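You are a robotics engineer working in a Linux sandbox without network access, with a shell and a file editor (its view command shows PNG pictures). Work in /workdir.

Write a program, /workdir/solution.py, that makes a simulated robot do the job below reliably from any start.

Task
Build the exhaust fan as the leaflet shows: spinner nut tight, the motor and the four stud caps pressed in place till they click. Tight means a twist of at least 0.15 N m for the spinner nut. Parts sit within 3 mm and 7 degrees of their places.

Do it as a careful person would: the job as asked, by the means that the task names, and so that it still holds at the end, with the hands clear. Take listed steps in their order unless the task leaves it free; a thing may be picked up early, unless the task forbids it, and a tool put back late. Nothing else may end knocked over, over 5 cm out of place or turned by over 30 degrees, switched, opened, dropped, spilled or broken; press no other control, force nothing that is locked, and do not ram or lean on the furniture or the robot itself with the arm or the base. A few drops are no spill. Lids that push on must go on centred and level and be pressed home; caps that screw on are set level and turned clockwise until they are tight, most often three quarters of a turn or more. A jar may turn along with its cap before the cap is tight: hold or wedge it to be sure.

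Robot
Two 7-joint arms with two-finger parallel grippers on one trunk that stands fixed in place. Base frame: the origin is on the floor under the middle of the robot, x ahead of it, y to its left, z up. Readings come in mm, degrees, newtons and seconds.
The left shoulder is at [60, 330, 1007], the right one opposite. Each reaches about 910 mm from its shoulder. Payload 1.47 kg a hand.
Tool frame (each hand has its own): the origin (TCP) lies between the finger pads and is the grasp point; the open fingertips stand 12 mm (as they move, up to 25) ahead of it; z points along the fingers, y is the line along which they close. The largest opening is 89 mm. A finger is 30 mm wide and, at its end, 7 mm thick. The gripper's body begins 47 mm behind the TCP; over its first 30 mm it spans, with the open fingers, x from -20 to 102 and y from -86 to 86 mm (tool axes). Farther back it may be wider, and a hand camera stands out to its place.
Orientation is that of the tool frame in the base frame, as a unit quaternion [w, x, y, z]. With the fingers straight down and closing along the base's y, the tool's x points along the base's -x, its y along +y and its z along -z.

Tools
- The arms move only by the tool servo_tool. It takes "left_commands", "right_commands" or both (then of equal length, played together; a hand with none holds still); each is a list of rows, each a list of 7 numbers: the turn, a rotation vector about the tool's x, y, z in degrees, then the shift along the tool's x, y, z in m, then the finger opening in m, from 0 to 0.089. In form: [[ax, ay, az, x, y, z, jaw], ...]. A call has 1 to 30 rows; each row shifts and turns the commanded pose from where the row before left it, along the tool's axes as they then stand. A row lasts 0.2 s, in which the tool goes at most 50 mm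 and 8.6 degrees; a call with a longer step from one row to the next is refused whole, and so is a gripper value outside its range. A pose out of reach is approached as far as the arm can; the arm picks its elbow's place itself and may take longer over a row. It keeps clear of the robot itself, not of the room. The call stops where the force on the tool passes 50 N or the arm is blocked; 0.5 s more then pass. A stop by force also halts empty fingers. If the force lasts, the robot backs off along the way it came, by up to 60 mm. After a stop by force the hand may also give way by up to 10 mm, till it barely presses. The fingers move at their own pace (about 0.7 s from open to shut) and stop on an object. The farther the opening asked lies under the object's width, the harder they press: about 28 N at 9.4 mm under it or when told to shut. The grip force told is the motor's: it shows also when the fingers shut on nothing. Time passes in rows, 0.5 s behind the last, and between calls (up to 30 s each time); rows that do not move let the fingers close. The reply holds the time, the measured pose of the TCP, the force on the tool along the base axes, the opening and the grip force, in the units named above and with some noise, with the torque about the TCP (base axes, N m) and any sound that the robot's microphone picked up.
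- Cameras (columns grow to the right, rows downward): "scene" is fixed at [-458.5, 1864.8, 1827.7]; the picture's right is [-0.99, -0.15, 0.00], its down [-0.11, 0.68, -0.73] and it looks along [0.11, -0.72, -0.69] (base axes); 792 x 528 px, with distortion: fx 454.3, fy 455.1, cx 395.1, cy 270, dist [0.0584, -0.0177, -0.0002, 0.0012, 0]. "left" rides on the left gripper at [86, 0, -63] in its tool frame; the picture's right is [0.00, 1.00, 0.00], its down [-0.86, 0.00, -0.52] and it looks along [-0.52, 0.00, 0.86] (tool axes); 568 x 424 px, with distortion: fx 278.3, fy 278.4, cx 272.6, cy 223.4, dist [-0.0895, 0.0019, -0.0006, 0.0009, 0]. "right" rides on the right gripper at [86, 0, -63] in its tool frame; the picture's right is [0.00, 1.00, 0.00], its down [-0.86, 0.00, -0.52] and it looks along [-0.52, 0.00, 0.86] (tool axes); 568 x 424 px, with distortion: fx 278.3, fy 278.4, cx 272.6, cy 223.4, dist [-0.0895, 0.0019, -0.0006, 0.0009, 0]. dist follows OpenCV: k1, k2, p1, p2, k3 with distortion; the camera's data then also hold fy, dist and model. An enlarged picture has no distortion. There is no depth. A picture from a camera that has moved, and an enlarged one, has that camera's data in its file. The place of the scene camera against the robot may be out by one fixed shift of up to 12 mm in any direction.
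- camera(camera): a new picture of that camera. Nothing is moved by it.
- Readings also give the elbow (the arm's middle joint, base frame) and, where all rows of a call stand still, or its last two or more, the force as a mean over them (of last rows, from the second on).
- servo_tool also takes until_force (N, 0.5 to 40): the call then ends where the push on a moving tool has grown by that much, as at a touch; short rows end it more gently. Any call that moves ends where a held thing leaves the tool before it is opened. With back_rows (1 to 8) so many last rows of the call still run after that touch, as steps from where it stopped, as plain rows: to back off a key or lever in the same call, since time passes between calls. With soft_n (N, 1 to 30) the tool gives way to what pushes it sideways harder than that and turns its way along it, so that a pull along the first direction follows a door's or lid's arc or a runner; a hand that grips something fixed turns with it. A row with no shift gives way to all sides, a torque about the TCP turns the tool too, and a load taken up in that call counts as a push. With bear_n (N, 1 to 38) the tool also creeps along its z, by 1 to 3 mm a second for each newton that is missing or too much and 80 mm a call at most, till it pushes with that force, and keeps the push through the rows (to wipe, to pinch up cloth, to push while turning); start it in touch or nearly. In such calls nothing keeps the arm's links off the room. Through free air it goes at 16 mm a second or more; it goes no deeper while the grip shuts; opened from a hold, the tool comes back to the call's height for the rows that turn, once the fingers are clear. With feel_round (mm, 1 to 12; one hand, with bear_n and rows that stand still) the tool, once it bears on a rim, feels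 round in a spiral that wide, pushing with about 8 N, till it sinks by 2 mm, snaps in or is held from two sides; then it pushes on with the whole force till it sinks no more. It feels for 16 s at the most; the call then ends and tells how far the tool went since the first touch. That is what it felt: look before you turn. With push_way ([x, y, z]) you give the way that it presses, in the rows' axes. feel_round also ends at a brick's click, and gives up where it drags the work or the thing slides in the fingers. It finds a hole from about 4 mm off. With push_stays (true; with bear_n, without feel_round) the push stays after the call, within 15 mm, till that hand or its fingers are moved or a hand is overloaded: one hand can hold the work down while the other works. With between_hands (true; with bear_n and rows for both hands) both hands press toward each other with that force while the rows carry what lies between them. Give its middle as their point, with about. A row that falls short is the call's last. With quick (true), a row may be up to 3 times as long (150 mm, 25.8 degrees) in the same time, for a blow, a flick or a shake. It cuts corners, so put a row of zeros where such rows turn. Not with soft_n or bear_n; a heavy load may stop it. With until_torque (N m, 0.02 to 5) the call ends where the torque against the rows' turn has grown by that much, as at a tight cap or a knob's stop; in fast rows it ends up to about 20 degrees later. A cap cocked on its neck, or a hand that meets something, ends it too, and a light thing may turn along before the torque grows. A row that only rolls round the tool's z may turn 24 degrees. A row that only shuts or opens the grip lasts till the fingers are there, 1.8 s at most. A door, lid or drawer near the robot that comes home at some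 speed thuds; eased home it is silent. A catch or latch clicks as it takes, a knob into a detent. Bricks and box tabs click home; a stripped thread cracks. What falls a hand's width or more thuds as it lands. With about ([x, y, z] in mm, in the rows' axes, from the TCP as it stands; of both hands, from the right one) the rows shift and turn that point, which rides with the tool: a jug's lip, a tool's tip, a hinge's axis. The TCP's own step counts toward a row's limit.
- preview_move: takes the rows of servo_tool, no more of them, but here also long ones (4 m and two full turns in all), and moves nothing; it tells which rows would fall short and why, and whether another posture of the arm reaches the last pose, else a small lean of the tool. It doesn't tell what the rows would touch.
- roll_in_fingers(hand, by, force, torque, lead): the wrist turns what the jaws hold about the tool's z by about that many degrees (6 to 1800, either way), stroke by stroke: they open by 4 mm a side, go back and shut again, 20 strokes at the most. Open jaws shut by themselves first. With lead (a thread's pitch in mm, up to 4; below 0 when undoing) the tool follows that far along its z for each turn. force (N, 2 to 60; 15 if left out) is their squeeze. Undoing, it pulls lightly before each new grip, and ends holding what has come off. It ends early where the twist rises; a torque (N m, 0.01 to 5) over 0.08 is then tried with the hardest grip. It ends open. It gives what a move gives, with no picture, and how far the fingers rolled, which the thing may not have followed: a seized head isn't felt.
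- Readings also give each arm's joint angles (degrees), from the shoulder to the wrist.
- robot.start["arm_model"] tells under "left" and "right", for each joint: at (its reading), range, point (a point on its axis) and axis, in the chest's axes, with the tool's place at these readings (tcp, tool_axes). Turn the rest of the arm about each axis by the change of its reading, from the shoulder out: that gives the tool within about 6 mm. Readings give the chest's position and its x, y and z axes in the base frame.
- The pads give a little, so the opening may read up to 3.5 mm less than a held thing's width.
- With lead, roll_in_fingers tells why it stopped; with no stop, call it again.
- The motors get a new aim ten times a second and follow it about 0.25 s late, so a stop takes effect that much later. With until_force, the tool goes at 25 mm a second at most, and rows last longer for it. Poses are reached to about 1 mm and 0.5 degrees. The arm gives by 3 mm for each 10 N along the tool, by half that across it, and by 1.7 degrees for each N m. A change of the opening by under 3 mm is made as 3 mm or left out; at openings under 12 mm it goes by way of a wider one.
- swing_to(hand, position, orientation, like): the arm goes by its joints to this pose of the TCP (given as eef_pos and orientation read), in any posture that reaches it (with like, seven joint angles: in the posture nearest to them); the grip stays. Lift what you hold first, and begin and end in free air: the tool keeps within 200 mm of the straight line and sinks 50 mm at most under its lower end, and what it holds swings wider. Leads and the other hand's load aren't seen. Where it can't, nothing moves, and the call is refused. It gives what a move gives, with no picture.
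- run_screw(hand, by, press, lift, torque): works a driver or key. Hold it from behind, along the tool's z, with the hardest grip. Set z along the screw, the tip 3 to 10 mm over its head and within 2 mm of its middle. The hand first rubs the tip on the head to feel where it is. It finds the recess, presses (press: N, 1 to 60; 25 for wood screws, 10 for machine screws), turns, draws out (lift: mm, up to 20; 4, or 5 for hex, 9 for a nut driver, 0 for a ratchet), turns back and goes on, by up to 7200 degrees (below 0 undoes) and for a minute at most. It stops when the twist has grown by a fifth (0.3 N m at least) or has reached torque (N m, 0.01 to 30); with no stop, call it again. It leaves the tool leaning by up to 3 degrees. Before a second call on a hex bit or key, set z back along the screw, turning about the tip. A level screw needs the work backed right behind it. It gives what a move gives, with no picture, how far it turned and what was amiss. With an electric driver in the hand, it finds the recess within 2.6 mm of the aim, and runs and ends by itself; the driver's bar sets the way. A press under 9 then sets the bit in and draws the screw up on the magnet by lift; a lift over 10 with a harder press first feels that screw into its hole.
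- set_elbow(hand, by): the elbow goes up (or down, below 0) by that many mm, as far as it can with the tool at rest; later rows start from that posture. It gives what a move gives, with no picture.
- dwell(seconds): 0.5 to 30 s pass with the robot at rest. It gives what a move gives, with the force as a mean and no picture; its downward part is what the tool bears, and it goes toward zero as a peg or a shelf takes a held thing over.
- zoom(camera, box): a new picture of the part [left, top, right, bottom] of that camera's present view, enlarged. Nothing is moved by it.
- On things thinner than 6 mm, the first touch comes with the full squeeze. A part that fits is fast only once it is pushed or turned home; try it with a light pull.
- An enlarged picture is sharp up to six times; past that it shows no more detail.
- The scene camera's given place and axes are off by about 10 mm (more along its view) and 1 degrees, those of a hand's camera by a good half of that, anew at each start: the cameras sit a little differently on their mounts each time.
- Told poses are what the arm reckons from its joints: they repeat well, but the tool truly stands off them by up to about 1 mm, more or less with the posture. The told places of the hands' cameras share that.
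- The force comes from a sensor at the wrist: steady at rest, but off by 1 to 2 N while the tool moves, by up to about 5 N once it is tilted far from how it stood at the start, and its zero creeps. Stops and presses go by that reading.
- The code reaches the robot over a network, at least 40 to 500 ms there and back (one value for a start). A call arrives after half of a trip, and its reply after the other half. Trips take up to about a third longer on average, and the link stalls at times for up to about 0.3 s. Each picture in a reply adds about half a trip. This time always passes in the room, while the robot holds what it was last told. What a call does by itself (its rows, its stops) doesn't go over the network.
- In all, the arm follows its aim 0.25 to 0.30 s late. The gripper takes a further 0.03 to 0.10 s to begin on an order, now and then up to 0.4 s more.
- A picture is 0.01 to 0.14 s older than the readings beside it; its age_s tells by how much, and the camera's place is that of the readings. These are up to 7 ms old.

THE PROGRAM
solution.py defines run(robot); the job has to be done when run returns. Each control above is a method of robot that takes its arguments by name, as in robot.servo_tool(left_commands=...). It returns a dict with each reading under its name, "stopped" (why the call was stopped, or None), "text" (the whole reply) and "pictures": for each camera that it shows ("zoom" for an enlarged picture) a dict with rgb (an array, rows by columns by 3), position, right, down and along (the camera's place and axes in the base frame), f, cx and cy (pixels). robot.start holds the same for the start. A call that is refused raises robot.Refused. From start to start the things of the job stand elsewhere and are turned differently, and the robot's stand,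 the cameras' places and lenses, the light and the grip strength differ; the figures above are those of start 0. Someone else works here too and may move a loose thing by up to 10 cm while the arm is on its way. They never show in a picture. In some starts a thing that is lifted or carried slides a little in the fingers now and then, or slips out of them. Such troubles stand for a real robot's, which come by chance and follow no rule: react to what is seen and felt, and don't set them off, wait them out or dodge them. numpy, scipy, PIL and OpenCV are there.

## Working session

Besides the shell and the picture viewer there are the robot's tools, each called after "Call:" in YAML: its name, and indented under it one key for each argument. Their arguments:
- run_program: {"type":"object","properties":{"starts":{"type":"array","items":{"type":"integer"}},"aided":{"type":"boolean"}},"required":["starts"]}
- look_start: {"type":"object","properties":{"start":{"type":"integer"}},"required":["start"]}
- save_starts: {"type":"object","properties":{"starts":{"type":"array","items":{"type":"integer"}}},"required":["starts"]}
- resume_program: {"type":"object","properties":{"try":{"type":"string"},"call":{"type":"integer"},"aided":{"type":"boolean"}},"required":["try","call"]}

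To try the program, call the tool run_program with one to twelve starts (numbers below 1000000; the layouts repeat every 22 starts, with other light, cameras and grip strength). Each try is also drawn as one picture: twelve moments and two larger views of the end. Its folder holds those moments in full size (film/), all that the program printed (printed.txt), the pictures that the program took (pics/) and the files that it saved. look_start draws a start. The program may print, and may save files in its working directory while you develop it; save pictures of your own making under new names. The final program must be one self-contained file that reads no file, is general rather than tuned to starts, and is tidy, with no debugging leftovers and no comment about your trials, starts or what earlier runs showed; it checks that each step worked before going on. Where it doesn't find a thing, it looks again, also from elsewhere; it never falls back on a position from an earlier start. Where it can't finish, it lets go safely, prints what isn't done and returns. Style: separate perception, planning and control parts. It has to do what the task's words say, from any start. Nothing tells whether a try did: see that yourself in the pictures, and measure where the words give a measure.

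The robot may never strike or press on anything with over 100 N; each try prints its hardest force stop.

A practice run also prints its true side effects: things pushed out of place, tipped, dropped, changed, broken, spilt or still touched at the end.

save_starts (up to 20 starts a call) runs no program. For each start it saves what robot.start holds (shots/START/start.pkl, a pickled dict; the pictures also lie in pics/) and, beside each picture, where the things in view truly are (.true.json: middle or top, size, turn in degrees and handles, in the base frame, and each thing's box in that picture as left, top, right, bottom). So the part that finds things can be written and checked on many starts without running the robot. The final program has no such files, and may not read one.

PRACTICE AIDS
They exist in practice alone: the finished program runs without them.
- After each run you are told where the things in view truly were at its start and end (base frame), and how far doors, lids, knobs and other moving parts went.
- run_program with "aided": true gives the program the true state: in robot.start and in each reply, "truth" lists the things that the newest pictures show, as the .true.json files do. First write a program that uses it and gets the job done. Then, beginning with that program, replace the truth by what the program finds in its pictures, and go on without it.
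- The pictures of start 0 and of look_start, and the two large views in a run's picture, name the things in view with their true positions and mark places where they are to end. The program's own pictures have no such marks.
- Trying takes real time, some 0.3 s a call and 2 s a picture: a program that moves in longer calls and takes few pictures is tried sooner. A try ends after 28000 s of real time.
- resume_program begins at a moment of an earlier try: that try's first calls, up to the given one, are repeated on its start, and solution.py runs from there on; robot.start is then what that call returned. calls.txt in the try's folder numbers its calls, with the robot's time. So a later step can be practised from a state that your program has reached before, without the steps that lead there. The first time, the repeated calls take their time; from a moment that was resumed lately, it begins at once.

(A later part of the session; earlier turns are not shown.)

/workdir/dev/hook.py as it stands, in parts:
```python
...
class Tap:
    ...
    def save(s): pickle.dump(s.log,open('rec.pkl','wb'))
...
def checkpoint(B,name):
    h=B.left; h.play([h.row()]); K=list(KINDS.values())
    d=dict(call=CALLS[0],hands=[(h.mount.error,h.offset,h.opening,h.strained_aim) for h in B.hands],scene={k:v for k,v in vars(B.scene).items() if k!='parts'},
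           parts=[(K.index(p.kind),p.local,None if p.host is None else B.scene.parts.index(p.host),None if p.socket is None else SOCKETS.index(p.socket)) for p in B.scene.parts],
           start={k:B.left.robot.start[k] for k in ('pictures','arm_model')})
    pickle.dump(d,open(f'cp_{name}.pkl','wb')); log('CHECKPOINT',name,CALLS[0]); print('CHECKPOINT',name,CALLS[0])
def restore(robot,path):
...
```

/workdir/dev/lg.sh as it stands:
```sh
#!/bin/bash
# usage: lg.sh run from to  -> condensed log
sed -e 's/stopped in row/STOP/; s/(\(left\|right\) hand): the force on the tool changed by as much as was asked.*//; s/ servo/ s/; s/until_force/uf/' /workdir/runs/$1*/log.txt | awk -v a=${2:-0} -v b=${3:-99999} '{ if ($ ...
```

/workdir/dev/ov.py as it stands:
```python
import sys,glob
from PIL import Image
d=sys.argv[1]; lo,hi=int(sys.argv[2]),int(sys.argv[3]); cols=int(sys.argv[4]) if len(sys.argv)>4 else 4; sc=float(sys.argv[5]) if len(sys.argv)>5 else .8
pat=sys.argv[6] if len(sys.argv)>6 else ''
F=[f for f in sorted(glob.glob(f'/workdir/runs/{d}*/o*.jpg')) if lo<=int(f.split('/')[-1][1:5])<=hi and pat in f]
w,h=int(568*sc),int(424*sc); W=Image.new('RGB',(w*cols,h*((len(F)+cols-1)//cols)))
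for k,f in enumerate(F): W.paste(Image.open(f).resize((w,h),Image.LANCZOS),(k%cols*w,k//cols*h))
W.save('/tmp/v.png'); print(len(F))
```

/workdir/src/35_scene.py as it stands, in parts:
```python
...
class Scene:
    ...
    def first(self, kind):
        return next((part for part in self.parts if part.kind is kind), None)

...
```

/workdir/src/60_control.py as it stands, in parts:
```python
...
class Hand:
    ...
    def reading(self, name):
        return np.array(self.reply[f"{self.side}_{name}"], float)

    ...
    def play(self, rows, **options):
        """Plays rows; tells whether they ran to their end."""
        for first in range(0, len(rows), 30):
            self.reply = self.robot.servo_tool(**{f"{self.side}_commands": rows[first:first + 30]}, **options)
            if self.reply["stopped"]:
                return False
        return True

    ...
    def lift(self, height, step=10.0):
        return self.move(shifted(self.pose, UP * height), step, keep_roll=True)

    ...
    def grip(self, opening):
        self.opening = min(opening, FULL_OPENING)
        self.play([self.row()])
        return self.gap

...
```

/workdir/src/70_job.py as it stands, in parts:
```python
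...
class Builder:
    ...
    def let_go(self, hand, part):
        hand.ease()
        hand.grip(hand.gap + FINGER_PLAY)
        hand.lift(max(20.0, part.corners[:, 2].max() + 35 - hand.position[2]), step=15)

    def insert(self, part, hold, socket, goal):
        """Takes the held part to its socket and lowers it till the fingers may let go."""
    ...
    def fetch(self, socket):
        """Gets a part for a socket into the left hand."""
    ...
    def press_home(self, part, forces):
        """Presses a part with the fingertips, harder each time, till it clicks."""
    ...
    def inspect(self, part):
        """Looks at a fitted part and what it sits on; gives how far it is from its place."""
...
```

Call:
resume_program:
  try: "016_start0"
  call: 339

```text
start 0: the program ran to its end; ended at 757 s after 12 calls; force stops 0; side effects: none; picture: runs/017_start0/film.png
truly, at the start (base frame, mm): exhaust fan frame middle [702.0, 104.0, 762.0], turned -87.0 degrees; blade hub middle [772.0, -217.0, 755.0], turned -99.0 degrees; orange fan vane middle [598.0, -91.0, 753.0], turned -99.0 degrees; orange fan vane middle [582.0, -190.0, 753.0], turned -99.0 degrees; orange fan vane middle [659.0, -101.0, 753.0], turned -99.0 degrees; orange fan vane middle [643.0, -200.0, 753.0], turned -99.0 degrees; orange fan vane middle [720.0, -111.0, 753.0], turned -99.0 degrees; wire guard middle [723.0, 374.0, 776.0], turned -90.0 degrees; square motor middle [789.0, -112.0, 772.0], turned -99.0 degrees; spinner nut middle [705.0, -206.0, 753.0], turned -99.0 degrees; stud cap middle [591.0, 449.0, 751.0], turned -90.0 degrees; stud cap middle [591.0, 399.0, 751.0], turned -90.0 degrees; stud cap middle [591.0, 349.0, 751.0], turned -90.0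 degrees; stud cap middle [591.0, 299.0, 751.0], turned -90.0 degrees; vane tray middle [689.0, -155.0, 747.0], turned -99.0 degrees; guard tray middle [691.0, 374.0, 746.0], turned -90.0 degrees
truly, at the end (base frame, mm): exhaust fan frame middle [701.0, 105.0, 762.0], turned -87.0 degrees; blade hub middle [701.0, 105.0, 780.0], turned -93.0 degrees; orange fan vane middle [699.0, 62.0, 782.0], turned -93.0 degrees; orange fan vane middle [741.0, 89.0, 782.0], turned -21.0 degrees; orange fan vane middle [728.0, 138.0, 782.0], turned 51.0 degrees; orange fan vane middle [678.0, 141.0, 782.0], turned 123.0 degrees; orange fan vane middle [660.0, 94.0, 782.0], turned -165.0 degrees; wire guard middle [723.0, 374.0, 776.0], turned -90.0 degrees; square motor middle [701.0, 105.0, 772.0], turned -87.0 degrees; spinner nut middle [701.0, 105.0, 800.0], turned -80.0 degrees; stud cap middle [591.0, 449.0, 751.0], turned -90.0 degrees; stud cap middle [591.0, 399.0, 751.0], turned -90.0 degrees; vane tray middle [688.0, -155.0, 747.0], turned -99.0 degrees; guard tray middle [691.0, 374.0, 746.0], turned -90.0 degrees; exhaust fan leaflet middle [1032.0, 117.0, 873.0], turned -80.0 degrees
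ce: [0.0, -0.5, 0.1]
left_mean force: [0.02, -0.47, 0.16]
left_moment: [0.06, 0.01, -0.01]
left_finger_gap: 41.1
left_grip_force: 0.0
left_joint angles: [8.1, 53.8, 19.5, 62.1, -16.3, 67.3, -81.8]
left_elbow: [321.0, 274.9, 1139.9]
right_eef_pos: [658.3, -356.1, 960.2]
right_orientation: [0.0, 0.985, 0.002, 0.174]
right_wrist_force: [-0.2, -0.4, 0.0]
right_mean force: [-0.06, -0.39, 0.1]
right_moment: [0.05, -0.03, 0.01]
right_finger_gap: 38.4
right_grip_force: 0.0
right_joint angles: [0.1, 11.9, -3.0, 110.3, 2.6, 37.8, -4.6]
right_elbow: [171.9, -333.0, 1283.1]
chest position: [0.1, 0.0, 1006.9]
chest axes: [[1.0, 0.0, 0.0], [0.0, 1.0, 0.0], [0.0, 0.0, 1.0]]
fingers rolled: 720.0
strokes: 5
: [0.2, -0.4, 0.2]
left_mean force: [0.36, -0.42, 0.2]
left_moment: [0.05, 0.05, -0.01]
left_finger_gap: 41.1
left_grip_force: 0.2
left_joint angles: [8.7, 53.7, 18.3, 62.4, -15.2, 66.8, -82.5]
left_elbow: [320.1, 272.9, 1139.9]
right_eef_pos: [658.3, -356.1, 960.2]
right_orientation: [0.0, 0.985, 0.002, 0.174]
right_wrist_force: [-0.2, -0.3, -0.2]
right_mean force: [-0.25, -0.19, -0.08]
right_moment: [0.03, -0.04, 0.01]
right_finger_gap: 38.4
right_grip_force: 0.1
right_joint angles: [0.1, 11.9, -3.0, 110.3, 2.6, 37.8, -4.6]
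right_elbow: [171.9, -333.0, 1283.1]
chest position: [0.1, 0.0, 1006.9]
chest axes: [[1.0, 0.0, 0.0], [0.0, 1.0, 0.0], [0.0, 0.0, 1.0]]
fingers rolled: 720.0
strokes: 5
]
left_moment: [0.09, 0.03, -0.01]
left_finger_gap: 41.1
left_grip_force: 0.0
left_joint angles: [22.2, 52.9, -5.4, 62.1, 5.5, 66.2, 42.1]
left_elbow: [307.1, 234.1, 1142.1]
right_eef_pos: [658.3, -356.1, 960.2]
right_orientation: [0.0, 0.985, 0.002, 0.174]
right_wrist_force: [0.1, -0.4, 0.0]
right_mean force: [0.0, -0.42, 0.14]
right_moment: [0.05, 0.01, 0.01]
right_finger_gap: 38.4
right_grip_force: 0.0
right_joint angles: [0.1, 11.9, -3.0, 110.3, 2.6, 37.8, -4.6]
right_elbow: [171.9, -333.0, 1283.1]
chest position: [0.1, 0.0, 1006.9]
chest axes: [[1.0, 0.0, 0.0], [0.0, 1.0, 0.0], [0.0, 0.0, 1.0]]
fingers rolled: 645.0
strokes: 6
stopped: the twist at the wrist rose to the torque asked for
[-0.03 -0.02 -1.31  0.25  0.53  0.02]
```

```bash
cd /workdir; W=420 dev/lg.sh 017 0 400 all
```

```text
 340  585.1 l s 8 {'uf': 5} [700.9, 104.7, 826.6] h-18.5 t0.3 F [0.2, -0.5, 0.2] M [0.08, 0.04, 0.0] g 26.9 STOP 5 
 341  586.6 l s 3  [700.9, 104.7, 826.6] h-18.5 t0.3 F [0.1, -0.4, 0.3] M [0.06, 0.01, 0.0] g 26.9 
 342  588.2 l s 3 {'bear_n': 3} [700.9, 104.7, 826.5] h-18.5 t0.2 F [-2.5, 0.3, 4.4] M [0.11, 0.07, 0.0] g 26.9 
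 343  591.9 l s 9 {'bear_n': 4, 'until_torque': 0.1} [701.3, 104.9, 826.3] h251.8 t0.4 F [-2.3, 1.0, 4.3] M [0.06, 0.12, 0.02] g 26.9 
 344  593.4 l s 3 {'bear_n': 1} [701.3, 104.9, 826.3] h251.8 t0.4 F [0.2, -0.2, 0.5] M [0.05, 0.01, 0.0] g 26.9 
 345  642.3 l roll_ 0 {'by': 720, 'force': 20, 'torque': 0.2, 'lead': 1.0} [701.5, 104.1, 824.5] h251.6 t1.0 F [0.0, -0.5, 0.1] M [0.06, 0.01, -0.01] g 41.1 fingers rolled: 720.0 | strokes: 5
 346  694.0 l roll_ 0 {'by': 720, 'force': 20, 'torque': 0.2, 'lead': 1.0} [701.4, 104.3, 822.4] h251.3 t0.9 F [0.2, -0.4, 0.2] M [0.05, 0.05, -0.01] g 41.1 fingers rolled: 720.0 | strokes: 5
 347  751.4 l roll_ 0 {'by': 720, 'force': 20, 'torque': 0.2, 'lead': 1.0} [701.7, 104.7, 820.3] h25.4 t1.3 F [0.1, -0.7, 0.1] M [0.09, 0.03, -0.01] g 41.1 fingers rolled: 645.0 | strokes: 6 | stopped: the twist at the wrist rose to the torque asked for
 348  752.9 l s 3  [701.3, 104.6, 850.4] h25.4 t1.3 F [0.2, -0.3, 0.1] M [0.02, 0.04, 0.0] g 45.2 
 349  754.2 l s 1  [702.0, 104.5, 871.5] h25.4 t1.3 F [0.5, -0.1, 0.1] M [0.0, 0.09, -0.01] g 45.2 
 350  756.3 l s 6  [703.0, 104.0, 873.9] h-19.3 t0.3 F [0.1, -0.2, 0.0] M [0.03, 0.04, 0.01] g 88.7 
       SEE fit_host frame 0.88 [700.12, 105.69, 739.95] yaw -87.2 lean 0.1 d [-0.3, 0.1, -0.2, -0.1, -0.1, -0.1]
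       SEE fit_host hub 0.64 [699.46, 105.96, 769.15] yaw -92.2 lean 0.0 d [-0.7, 0.3, 0.0, 0.0, 0.0, 1.0]
       SEE fit_seated nut 0.76 [699.44, 105.94, 789.84] yaw -62.2 lean 0.6 d [-0.0, -0.0, -1.3, 0.3, 0.5, 0.0]
```

```bash
cd /workdir; cat > solution.py <<'E'
import sys; sys.path.insert(0,'/workdir/dev')
from hook import *
def run(robot):
    B=restore(robot,'/workdir/runs/016_start0/cp_nuton.pkl'); tap=B.left.robot; h=B.left; CALLS[0]=347
    try:
        h.grip(0)
        for i in range(9):
            h.play([h.row(turn=(0,0,1.5)),h.row(),h.row()])
            if abs(h.reading('moment')[2])>0.3: break
        h.grip(45); h.lift(30); n=B.scene.first(NUT); print(B.inspect(n).round(2))
        for k in SOCKETS[8:]:
            checkpoint(B,k.name.replace(' ',''))
            part,hold,goal=B.fetch(k)
            print(k.name,'height',B.insert(part,hold,k,goal))
            B.let_go(B.left,part)
            off=B.inspect(part); print(off.round(1))
            if k.thumb and (k.clicks or off[2]>1.5):
                print(B.press_home(part,(15,25,40) if k.clicks else (10,)))
                print(B.inspect(part).round(1))
    finally: tap.save()
E
```

```text
(no output)
```

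Call:
resume_program:
  try: "017_start0"
  call: 347

```text
start 0: the program crashed; ended at 821 s after 42 calls; force stops 0; side effects: none; picture: runs/018_start0/film.png
truly, at the start (base frame, mm): exhaust fan frame middle [702.0, 104.0, 762.0], turned -87.0 degrees; blade hub middle [772.0, -217.0, 755.0], turned -99.0 degrees; orange fan vane middle [598.0, -91.0, 753.0], turned -99.0 degrees; orange fan vane middle [582.0, -190.0, 753.0], turned -99.0 degrees; orange fan vane middle [659.0, -101.0, 753.0], turned -99.0 degrees; orange fan vane middle [643.0, -200.0, 753.0], turned -99.0 degrees; orange fan vane middle [720.0, -111.0, 753.0], turned -99.0 degrees; wire guard middle [723.0, 374.0, 776.0], turned -90.0 degrees; square motor middle [789.0, -112.0, 772.0], turned -99.0 degrees; spinner nut middle [705.0, -206.0, 753.0], turned -99.0 degrees; stud cap middle [591.0, 449.0, 751.0], turned -90.0 degrees; stud cap middle [591.0, 399.0, 751.0], turned -90.0 degrees; stud cap middle [591.0, 349.0, 751.0], turned -90.0 degrees; stud cap middle [591.0, 299.0, 751.0], turned -90.0 degrees; vane tray middle [689.0, -155.0, 747.0], turned -99.0 degrees; guard tray middle [691.0, 374.0, 746.0], turned -90.0 degrees
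truly, at the end (base frame, mm): exhaust fan frame middle [701.0, 105.0, 762.0], turned -87.0 degrees; blade hub middle [701.0, 105.0, 780.0], turned -93.0 degrees; orange fan vane middle [698.0, 62.0, 782.0], turned -93.0 degrees; orange fan vane middle [741.0, 89.0, 782.0], turned -21.0 degrees; orange fan vane middle [728.0, 138.0, 782.0], turned 51.0 degrees; orange fan vane middle [678.0, 141.0, 782.0], turned 123.0 degrees; orange fan vane middle [659.0, 94.0, 782.0], turned -165.0 degrees; wire guard middle [702.0, 104.0, 811.0], turned -90.0 degrees; square motor middle [701.0, 105.0, 772.0], turned -87.0 degrees; spinner nut middle [701.0, 105.0, 800.0], turned -83.0 degrees; stud cap middle [591.0, 449.0, 751.0], turned -90.0 degrees; stud cap middle [591.0, 399.0, 751.0], turned -90.0 degrees; stud cap middle [738.0, 88.0, 835.0], turned -140.0 degrees; stud cap middle [591.0, 299.0, 751.0], turned -90.0 degrees; vane tray middle [688.0, -155.0, 747.0], turned -99.0 degrees; exhaust fan leaflet middle [1032.0, 117.0, 873.0], turned -80.0 degrees
[ 0.01 -0.03 -1.21  0.14  0.55  0.27]
CHECKPOINT guard 357
guard height 19.277671142981603
[ 0.2 -0.3 12.3  0.1  0.3  0. ]
CHECKPOINT studcap1 379
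Traceback (most recent call last):
  File "solution.py", line 14, in run
    print(k.name,'height',B.insert(part,hold,k,goal))
                          ~~~~~~~~^^^^^^^^^^^^^^^^^^
  File "/tmp/built_1000.py", line 1195, in insert
    self.take_across(hand, part, hold, shifted(above, peek_offset(part.kind, goal @ hold)))
    ~~~~~~~~~~~~~~~~^^^^^^^^^^^^^^^^^^^^^^^^^^^^^^^^^^^^^^^^^^^^^^^^^^^^^^^^^^^^^^^^^^^^^^^
  File "/tmp/built_1000.py", line 1147, in take_across
    self.check_grip(hand, part)
    ~~~~~~~~~~~~~~~^^^^^^^^^^^^
  File "/tmp/built_1000.py", line 1154, in check_grip
    raise Setback(f"the {part.kind.name} is not in the fingers")
lib.Setback: the stud cap is not in the fingers
```

```bash
cd /workdir; W=220 dev/lg.sh 018 0 400 all; python3 dev/ov.py 018 350 400 4 .75
```

```text
 348  752.9 l s 1  [701.4, 104.8, 820.4] h25.4 t1.3 F [0.1, -0.4, 0.3] M [0.05, 0.03, 0.0] g 27.2 
 349  754.4 l s 3  [701.4, 104.8, 820.4] h24.4 t1.3 F [0.1, -0.8, 0.2] M [0.07, 0.03, 0.25] g 27.2 
 350  755.9 l s 3  [701.4, 104.8, 820.4] h22.6 t1.3 F [0.2, -0.6, 0.1] M [0.05, 0.03, 0.28] g 26.9 
 351  757.5 l s 3  [701.5, 104.8, 820.4] h21.6 t1.1 F [0.0, -0.5, 0.1] M [0.03, 0.01, 0.32] g 26.9 
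 352  758.9 l s 1  [701.5, 104.7, 820.4] h21.0 t1.3 F [0.1, -0.4, 0.0] M [0.05, 0.02, 0.0] g 45.2 
 353  760.4 l s 3  [701.6, 104.8, 850.2] h21.0 t1.3 F [0.4, -0.5, 0.1] M [0.06, 0.08, -0.02] g 45.2 
 354  761.6 l s 1  [701.7, 105.1, 871.5] h21.0 t1.3 F [-0.3, -0.8, 0.3] M [0.12, -0.03, -0.01] g 45.2 
 355  763.8 l s 6  [702.9, 103.1, 874.3] h-19.5 t0.0 F [0.3, -0.4, 0.2] M [0.04, 0.05, 0.0] g 88.4 
       SEE fit_host frame 0.89 [700.07, 105.88, 739.97] yaw -87.2 lean 0.1 d [-0.3, 0.3, -0.2, -0.1, -0.1, -0.1]
       SEE fit_host hub 0.66 [699.43, 106.13, 769.11] yaw -88.9 lean 0.0 d [-0.6, 0.2, -0.0, 0.0, 0.0, 4.2]
       SEE fit_seated nut 0.77 [699.44, 106.09, 789.9] yaw -58.7 lean 0.6 d [0.0, -0.0, -1.2, 0.2, 0.6, 0.3]
 357  766.9 l s 1  [702.9, 103.1, 874.2] h-19.3 t0.1 F [0.4, -0.2, 0.3] M [0.02, 0.06, 0.0] g 88.4 
CHECKPOINT guard 357
 358  770.1 l s 7  [725.2, 371.6, 882.9] h-15.3 t0.1 F [0.0, -0.6, 0.4] M [0.08, 0.0, -0.01] g 69.5 
       SEE standing guard 0.88 [721.56, 375.32, 744.08] yaw -90.1 lean 0.7 d [-1.4, 1.3, 0.1, 0.2, 0.7, -0.1]
 360  773.7 l s 3  [722.2, 374.2, 838.8] h-15.2 t0.0 F [0.3, -0.5, 0.4] M [0.06, 0.06, 0.0] g 39.6 
       SEE closely guard 0.78 [721.62, 375.45, 743.95] yaw -90.3 lean 0.7 d [0.1, 0.1, -0.1, 0.2, -0.0, -0.2]
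 362  776.2 l s 4 {'uf': 8} [722.2, 374.1, 819.6] h-15.2 t0.0 F [0.2, -0.5, 0.4] M [0.06, 0.04, -0.01] g 39.6 
 363  777.5 l s 1  [722.1, 374.0, 819.9] h-15.3 t0.0 F [0.5, -0.5, 0.3] M [0.11, -0.09, -0.02] g 27.5 
 364  780.3 l s 9  [722.4, 374.3, 905.1] h-15.2 t0.2 F [0.0, -0.1, -0.8] M [0.03, 0.02, -0.01] g 27.5 
 365  783.6 l s11  [698.9, 105.2, 906.6] h-12.4 t0.9 F [0.2, -0.4, -0.7] M [0.05, 0.05, -0.01] g 27.5 
 366  785.2 l s 3  [699.3, 105.6, 881.3] h-11.9 t0.5 F [0.4, 0.0, -0.6] M [-0.02, 0.07, 0.0] g 27.5 
       SEE held guard 0.70 [699.57, 106.56, 804.55] yaw -87.1 lean 0.6 d [0.3, -0.0, -0.5, -0.1, -0.8, -0.1]
       SEE fit_host frame 0.88 [699.87, 105.92, 739.64] yaw -87.2 lean 0.1 d [0.4, -0.2, -0.5, -0.1, 0.1, -0.0]
 369  788.5 l s 1  [700.7, 104.5, 874.8] h-11.9 t0.4 F [0.3, -0.3, -0.6] M [0.02, 0.05, -0.01] g 27.5 
 370  790.0 l s 3  [700.1, 105.2, 864.9] h-12.4 t0.3 F [0.1, -0.5, -0.9] M [0.06, 0.03, -0.01] g 27.5 
 371  791.2 l s 1  [700.3, 104.5, 863.4] h-11.9 t0.6 F [0.2, -0.6, -0.7] M [0.05, 0.05, 0.0] g 27.5 
 372  793.1 l s 9 {'uf': 6} [701.2, 104.4, 861.6] h-11.9 t0.3 F [-0.2, -0.4, 0.8] M [0.16, 0.04, 0.07] g 27.5 STOP 5 
 373  794.4 l s 1  [699.9, 105.1, 861.5] h-11.9 t0.3 F [0.2, -0.5, 0.1] M [0.07, 0.05, 0.0] g 40.0 
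 374  795.9 l s 2  [701.1, 104.8, 881.4] h-11.9 t0.3 F [0.2, -0.3, 0.2] M [0.04, 0.04, 0.0] g 40.0 
 375  797.0 l s 1  [700.3, 105.3, 891.9] h-11.9 t0.3 F [0.7, -0.2, 0.1] M [0.01, 0.13, -0.01] g 40.0 
 376  798.7 l s 1  [703.3, 104.1, 892.2] h-19.5 t0.3 F [0.1, -0.1, 0.4] M [0.01, 0.02, -0.01] g 88.7 
 377  800.4 l s 3  [702.9, 104.7, 848.7] h-19.5 t0.3 F [0.1, -0.3, 0.3] M [0.03, 0.03, 0.0] g 88.7 
       SEE fit_host frame 0.81 [700.13, 105.83, 739.64] yaw -87.2 lean 0.1 d [0.3, -0.1, -0.5, -0.0, 0.1, 0.0]
       SEE fit_seated guard 0.56 [700.38, 105.54, 777.91] yaw -87.2 lean 0.4 d [0.2, -0.3, 11.8, 0.1, 0.4, 0.0]
 379  803.0 l s 1  [702.9, 104.5, 848.9] h-19.5 t0.3 F [0.3, -0.4, 0.3] M [0.05, 0.06, 0.01] g 88.7 
CHECKPOINT studcap1 379
 380  804.4 l s 2  [701.8, 103.3, 891.2] h-19.5 t0.3 F [0.4, -0.2, -0.4] M [0.0, 0.05, 0.01] g 88.7 
 381  806.8 l s 7  [582.5, 347.7, 894.0] h-0.2 t25.4 F [0.0, -0.2, 0.1] M [0.02, -0.01, 0.0] g 70.0 
 382  808.3 l s 3  [583.7, 348.5, 836.8] h0.0 t25.1 F [-0.1, -0.2, 0.2] M [0.02, 0.0, 0.01] g 70.0 
       SEE standing cap 0.66 [589.95, 350.18, 744.66] yaw -86.3 lean 0.4 d [-1.0, 1.2, 0.7, 0.0, -0.4, 3.7]
 384  810.5 l s 3  [583.0, 348.4, 794.9] h4.1 t24.5 F [0.2, 0.0, 0.1] M [-0.02, 0.03, -0.01] g 28.1 
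       SEE closely cap 0.52 [590.05, 350.45, 744.67] yaw -86.4 lean 0.6 d [0.1, 0.3, 0.0, 0.1, -0.2, -0.1]
 386  812.8 l s 4 {'uf': 8} [582.1, 348.5, 775.0] h3.7 t25.0 F [-0.1, -0.2, -0.1] M [0.01, -0.03, 0.0] g 28.1 
 387  814.2 l s 1  [581.9, 348.4, 775.2] h3.6 t25.5 F [-0.2, -0.2, 0.4] M [0.05, 0.02, 0.01] g 16.0 
 388  817.4 l s11  [582.2, 348.9, 881.2] h3.7 t25.1 F [0.1, -0.2, -0.3] M [0.02, 0.01, 0.01] g 16.0 
 389  821.1 l s14  [751.6, 57.2, 883.0] h-42.5 t25.0 F [0.1, 0.0, 0.2] M [-0.01, 0.04, -0.02] g 0.0 STOP 14 (left hand): the held thing left the tool; the commanded pose is now the measured one
11
```

View /tmp/v.png

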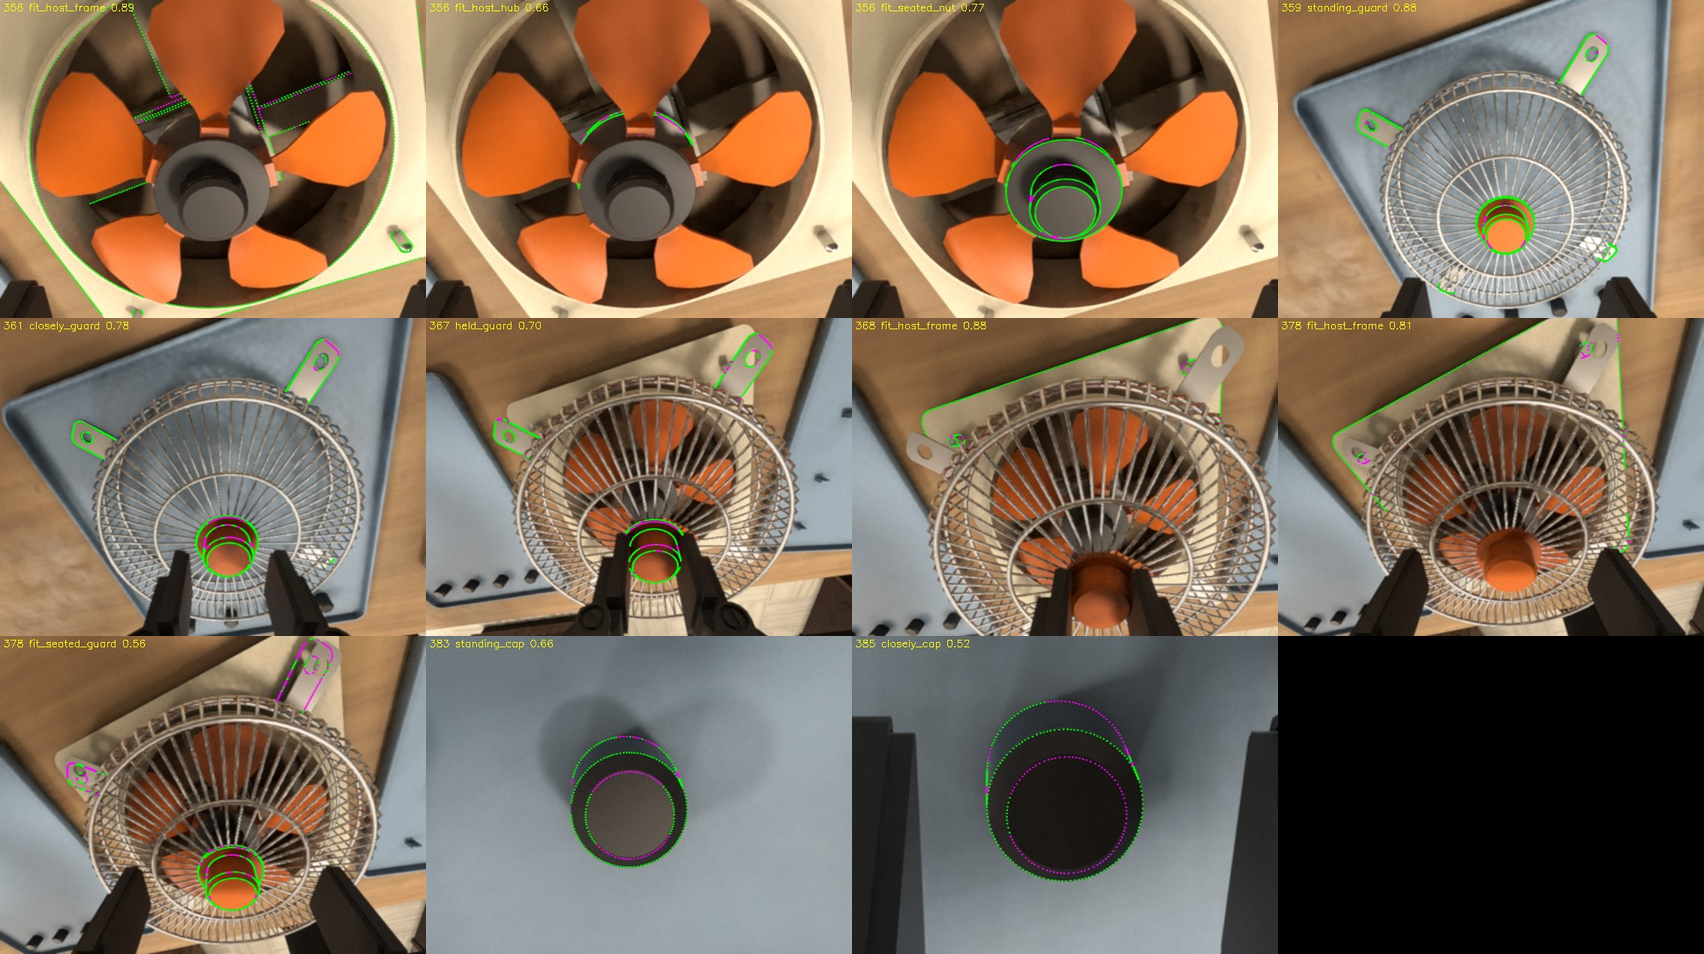

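```bash
cd /workdir; ls; wc -l src/*.py dev/*; cat src/00_head.py src/10_geometry.py src/15_robot.py src/20_shapes.py
```

```text
dev
pics
runs
shots
solution.py
src
start0
summ.py
     18 src/00_head.py
     71 src/10_geometry.py
     25 src/15_robot.py
    106 src/20_shapes.py
    134 src/25_parts.py
    298 src/30_fit.py
    103 src/35_scene.py
    199 src/50_plan.py
    138 src/60_control.py
    150 src/70_job.py
      0 dev/__pycache__
     78 dev/base.py
     34 dev/base2.py
     40 dev/cal0.py
     55 dev/ex.py
      3 dev/fitL.pkl
     17 dev/fitL.py
      2 dev/fitL2.pkl
     23 dev/fitL2.py
     25 dev/fitP.py
      5 dev/fitR.pkl
     16 dev/fitR.py
      3 dev/fitR2.pkl
     15 dev/fitR2.py
     48 dev/fitgeo.py
     69 dev/hook.py
      3 dev/lg.sh
     37 dev/lib.py
     54 dev/models0.py
     11 dev/mont.py
      9 dev/off.py
      8 dev/ov.py
     10 dev/sub.py
     14 dev/t1.py
      9 dev/t2.py
      7 dev/t2b.py
     15 dev/t3.py
     12 dev/t4.py
     14 dev/t5.py
     24 dev/vis.py
   1902 total
"""Builds the exhaust fan of the leaflet with a two-armed robot.

The right hand fetches what the left cannot reach; the left hand fits the motor, hub,
five vanes, spinner nut, guard and four caps, in that order. Every pose is measured by
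fitting a model of the part to enlarged pictures of the hand cameras, which are first
calibrated on the robot's own fingers and on the fan frame.

Units: millimetres, degrees, newtons. Poses are 4 x 4 matrices in the base frame.
"""
from dataclasses import dataclass
from functools import lru_cache
from itertools import product

import cv2
import numpy as np
from scipy.linalg import block_diag
from scipy.spatial.transform import Rotation


# ======================================================================================
# Geometry
# ======================================================================================

UP = np.array([0.0, 0.0, 1.0])


def pose(position=(0, 0, 0), yaw=0.0, axes=None):
    matrix = np.eye(4)
    matrix[:3, :3] = rotation(UP * yaw) if axes is None else axes
    matrix[:3, 3] = position
    return matrix


def rotation(vector):
    return Rotation.from_rotvec(vector, degrees=True).as_matrix()


def rotation_vector(matrix):
    return Rotation.from_matrix(matrix[:3, :3]).as_rotvec(degrees=True)


def inverse(matrix):
    return pose(-matrix[:3, :3].T @ matrix[:3, 3], axes=matrix[:3, :3].T)


def carry(matrix, points):
    return np.asarray(points, float) @ matrix[:3, :3].T + matrix[:3, 3]


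def shifted(matrix, by):
    return pose(matrix[:3, 3] + by, axes=matrix[:3, :3])


def yaw_of(matrix):
    return np.degrees(np.arctan2(matrix[1, 0] - matrix[0, 1], matrix[0, 0] + matrix[1, 1]))


def level(matrix):
    return pose(matrix[:3, 3], yaw_of(matrix))


def settled(matrix):
    """A pose without the slight lean that comes from measuring."""
    return level(matrix) if lean_of(matrix) < 6 else matrix


def lean_of(matrix):
    return np.degrees(np.arccos(np.clip(matrix[2, 2], -1, 1)))


def wrap(angle, period=360.0):
    return (angle + period / 2) % period - period / 2


def direction(angle):
    return np.array([np.cos(np.radians(angle)), np.sin(np.radians(angle)), 0.0])


def bearing(vector):
    return np.degrees(np.arctan2(vector[1], vector[0]))


def unit(vectors):
    return vectors / np.maximum(np.linalg.norm(vectors, axis=-1, keepdims=True), 1e-12)


def flat_distance(a, b):
    return float(np.hypot(a[0] - b[0], a[1] - b[1]))



# ======================================================================================
# The robot's build
# ======================================================================================

SHOULDERS = {"left": np.array([60.0, 330.0, 1007.0]), "right": np.array([60.0, -330.0, 1007.0])}
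ELBOW_UP = [0, 15, 0, 105, 0, 40, 0]
FULL_OPENING = 89.0
CAMERA_PITCH = 31.12
CAMERA_IN_TOOL = pose([86, 0, -63], axes=rotation([0, -CAMERA_PITCH, 0]) @ rotation([0, 0, 90]))


def tip_reach(opening):
    """How far the fingertips stand ahead of the TCP; they swing on 55 mm links."""
    return np.sqrt(55 ** 2 - (opening / 2 - 9) ** 2) - 30


def attitude(heading, tilt=0.0):
    """Tool axes with the camera's side toward `heading` and the fingers tilted that way from straight down."""
    return rotation(UP * heading) @ rotation([0, -tilt, 0]) @ np.diag([1.0, -1.0, -1.0])


def heading_of(tool):
    return bearing(tool[:3, 1]) + 90

# ======================================================================================
# Perception: shapes
# ======================================================================================

class Loft:
    """A surface through rings of points, each counter-clockwise; it rises outside and sinks inside."""

    def __init__(self, rings, bottom=True, top=True):
        rings = np.asarray(rings, float)
        after = np.roll(rings, -1, axis=1)
        a, b, c, d = rings[:-1], after[:-1], after[1:], rings[1:]
        facing = unit(np.cross(c - a, d - b))
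        triangles = [np.stack(t, axis=2).reshape(-1, 3, 3) for t in ((a, b, c), (a, c, d))]
        ends = []
        for ring, following, closed, sign, band in ((rings[0], after[0], bottom, -1, facing[0]),
                                                    (rings[-1], after[-1], top, 1, facing[-1])):
            middle = np.broadcast_to(ring.mean(axis=0), ring.shape)
            normal = sign * unit(np.cross(ring - middle, following - middle).sum(axis=0))
            ends.append(np.broadcast_to(normal, ring.shape) if closed else band)
            if closed:
                triangles.append(np.stack([middle, ring, following], axis=1))
        bands = np.concatenate([ends[0][None], facing, ends[1][None]])
        self.triangles = np.concatenate(triangles)
        self.edges = np.concatenate([
            np.stack([rings, after, bands[:-1], bands[1:]], axis=2).reshape(-1, 4, 3),
            np.stack([a, d, np.roll(facing, 1, axis=1), facing], axis=2).reshape(-1, 4, 3)])

    def placed(self, matrix):
        self.triangles = carry(matrix, self.triangles)
        self.edges = np.concatenate([carry(matrix, self.edges[:, :2]),
                                     self.edges[:, 2:] @ matrix[:3, :3].T], axis=1)
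        return self


class Shape:
    """Triangles that hide things, and points along the edges that can show in a picture.

    `blanks` are rough surfaces that hide and take up room but whose edges are not looked for.
    """

    def __init__(self, lofts, spacing=1.0, blanks=(), dark=False):
        self.dark = dark
        self.triangles = np.concatenate([loft.triangles for loft in (*lofts, *blanks)])
        self.edges = np.concatenate([loft.edges for loft in lofts])
        start, end, first, second = self.edges.transpose(1, 0, 2)
        length = np.linalg.norm(end - start, axis=1)
        counts = np.diff(np.floor(np.r_[0, np.cumsum(length)] / spacing + 0.5)).astype(int)
        self.edge = np.repeat(np.arange(len(counts)), counts)
        self.share = np.concatenate([(np.arange(n) + 0.5) / n for n in counts if n])
        self.points = (start[self.edge] + (end - start)[self.edge] * self.share[:, None])
        self.tangents = unit(end - start)[self.edge]
        self.faces = first[self.edge], second[self.edge]
        self.sharp = (first * second).sum(axis=1)[self.edge] < np.cos(np.radians(33))
        self.corners = np.unique(self.triangles.reshape(-1, 3).round(1), axis=0)
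        self.cloud = self.surface_cloud()

    def surface_cloud(self, spacing=2.5):
        clouds = [self.corners]
        for triangle in self.triangles:
            count = int(np.linalg.norm(triangle - np.roll(triangle, 1, axis=0), axis=1).max() / spacing) + 1
            i, j = np.triu_indices(count + 1)
            clouds.append(np.c_[i, j - i, count - j] / count @ triangle)
        cloud = np.vstack(clouds)
        cloud = cloud[np.argsort(-cloud[:, 2], kind="stable")]
        return cloud[np.unique(np.round(cloud / spacing), axis=0, return_index=True)[1]]

    def shown(self, eye):
        """Indices of the edge points that lie on an outline or a crease as seen from `eye`."""
        first, second = (((eye - self.points) * normal).sum(axis=1) > 0 for normal in self.faces)
        return np.flatnonzero((first != second) | (self.sharp & first))

    def hides(self, eye, points):
        """Whether the shape stands between `eye` and each of the points."""
        a, b, c = (self.triangles - eye).transpose(1, 0, 2).astype(np.float32)
        sight = (points - eye).astype(np.float32)
        sides = [sight @ np.cross(p, q).T for p, q in ((a, b), (b, c), (c, a))]
        volume = (a * np.cross(b, c)).sum(axis=1)
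        sides = [side * np.sign(volume) for side in sides]
        short = 1 - 0.4 / np.linalg.norm(sight, axis=1, keepdims=True)
        inside = (sides[0] > 0) & (sides[1] > 0) & (sides[2] > 0)
        return (inside & (np.abs(volume) < sum(sides) * short)).any(axis=1)


def circle(radius, z, sides=36, turn=0.0):
    angles = np.radians(turn + np.arange(sides) * 360 / sides)
    return np.c_[radius * np.cos(angles), radius * np.sin(angles), np.full(sides, z)]


def oblong(half_x, half_y, z, corner=0.0):
    signs = ((1, 1), (-1, 1), (-1, -1), (1, -1))
    if not corner:
        return np.array([[sx * half_x, sy * half_y, z] for sx, sy in signs])
    return np.array([[sx * (half_x - corner), sy * (half_y - corner), z] + corner * direction(90 * i + step)
                     for i, (sx, sy) in enumerate(signs) for step in (0, 22.5, 45, 67.5, 90)])


def turned(profile, sides=36, turn=0.0, **ends):
    """A body of revolution from (radius, height) pairs."""
    return Loft([circle(radius, z, sides, turn) for radius, z in profile], **ends)


def boxed(profile, corner=0.0, **ends):
    """A square-cut body from (half length, half width, height) triples."""
    return Loft([oblong(x, y, z, corner) for x, y, z in profile], **ends)
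wc: dev/__pycache__: Is a directory
```

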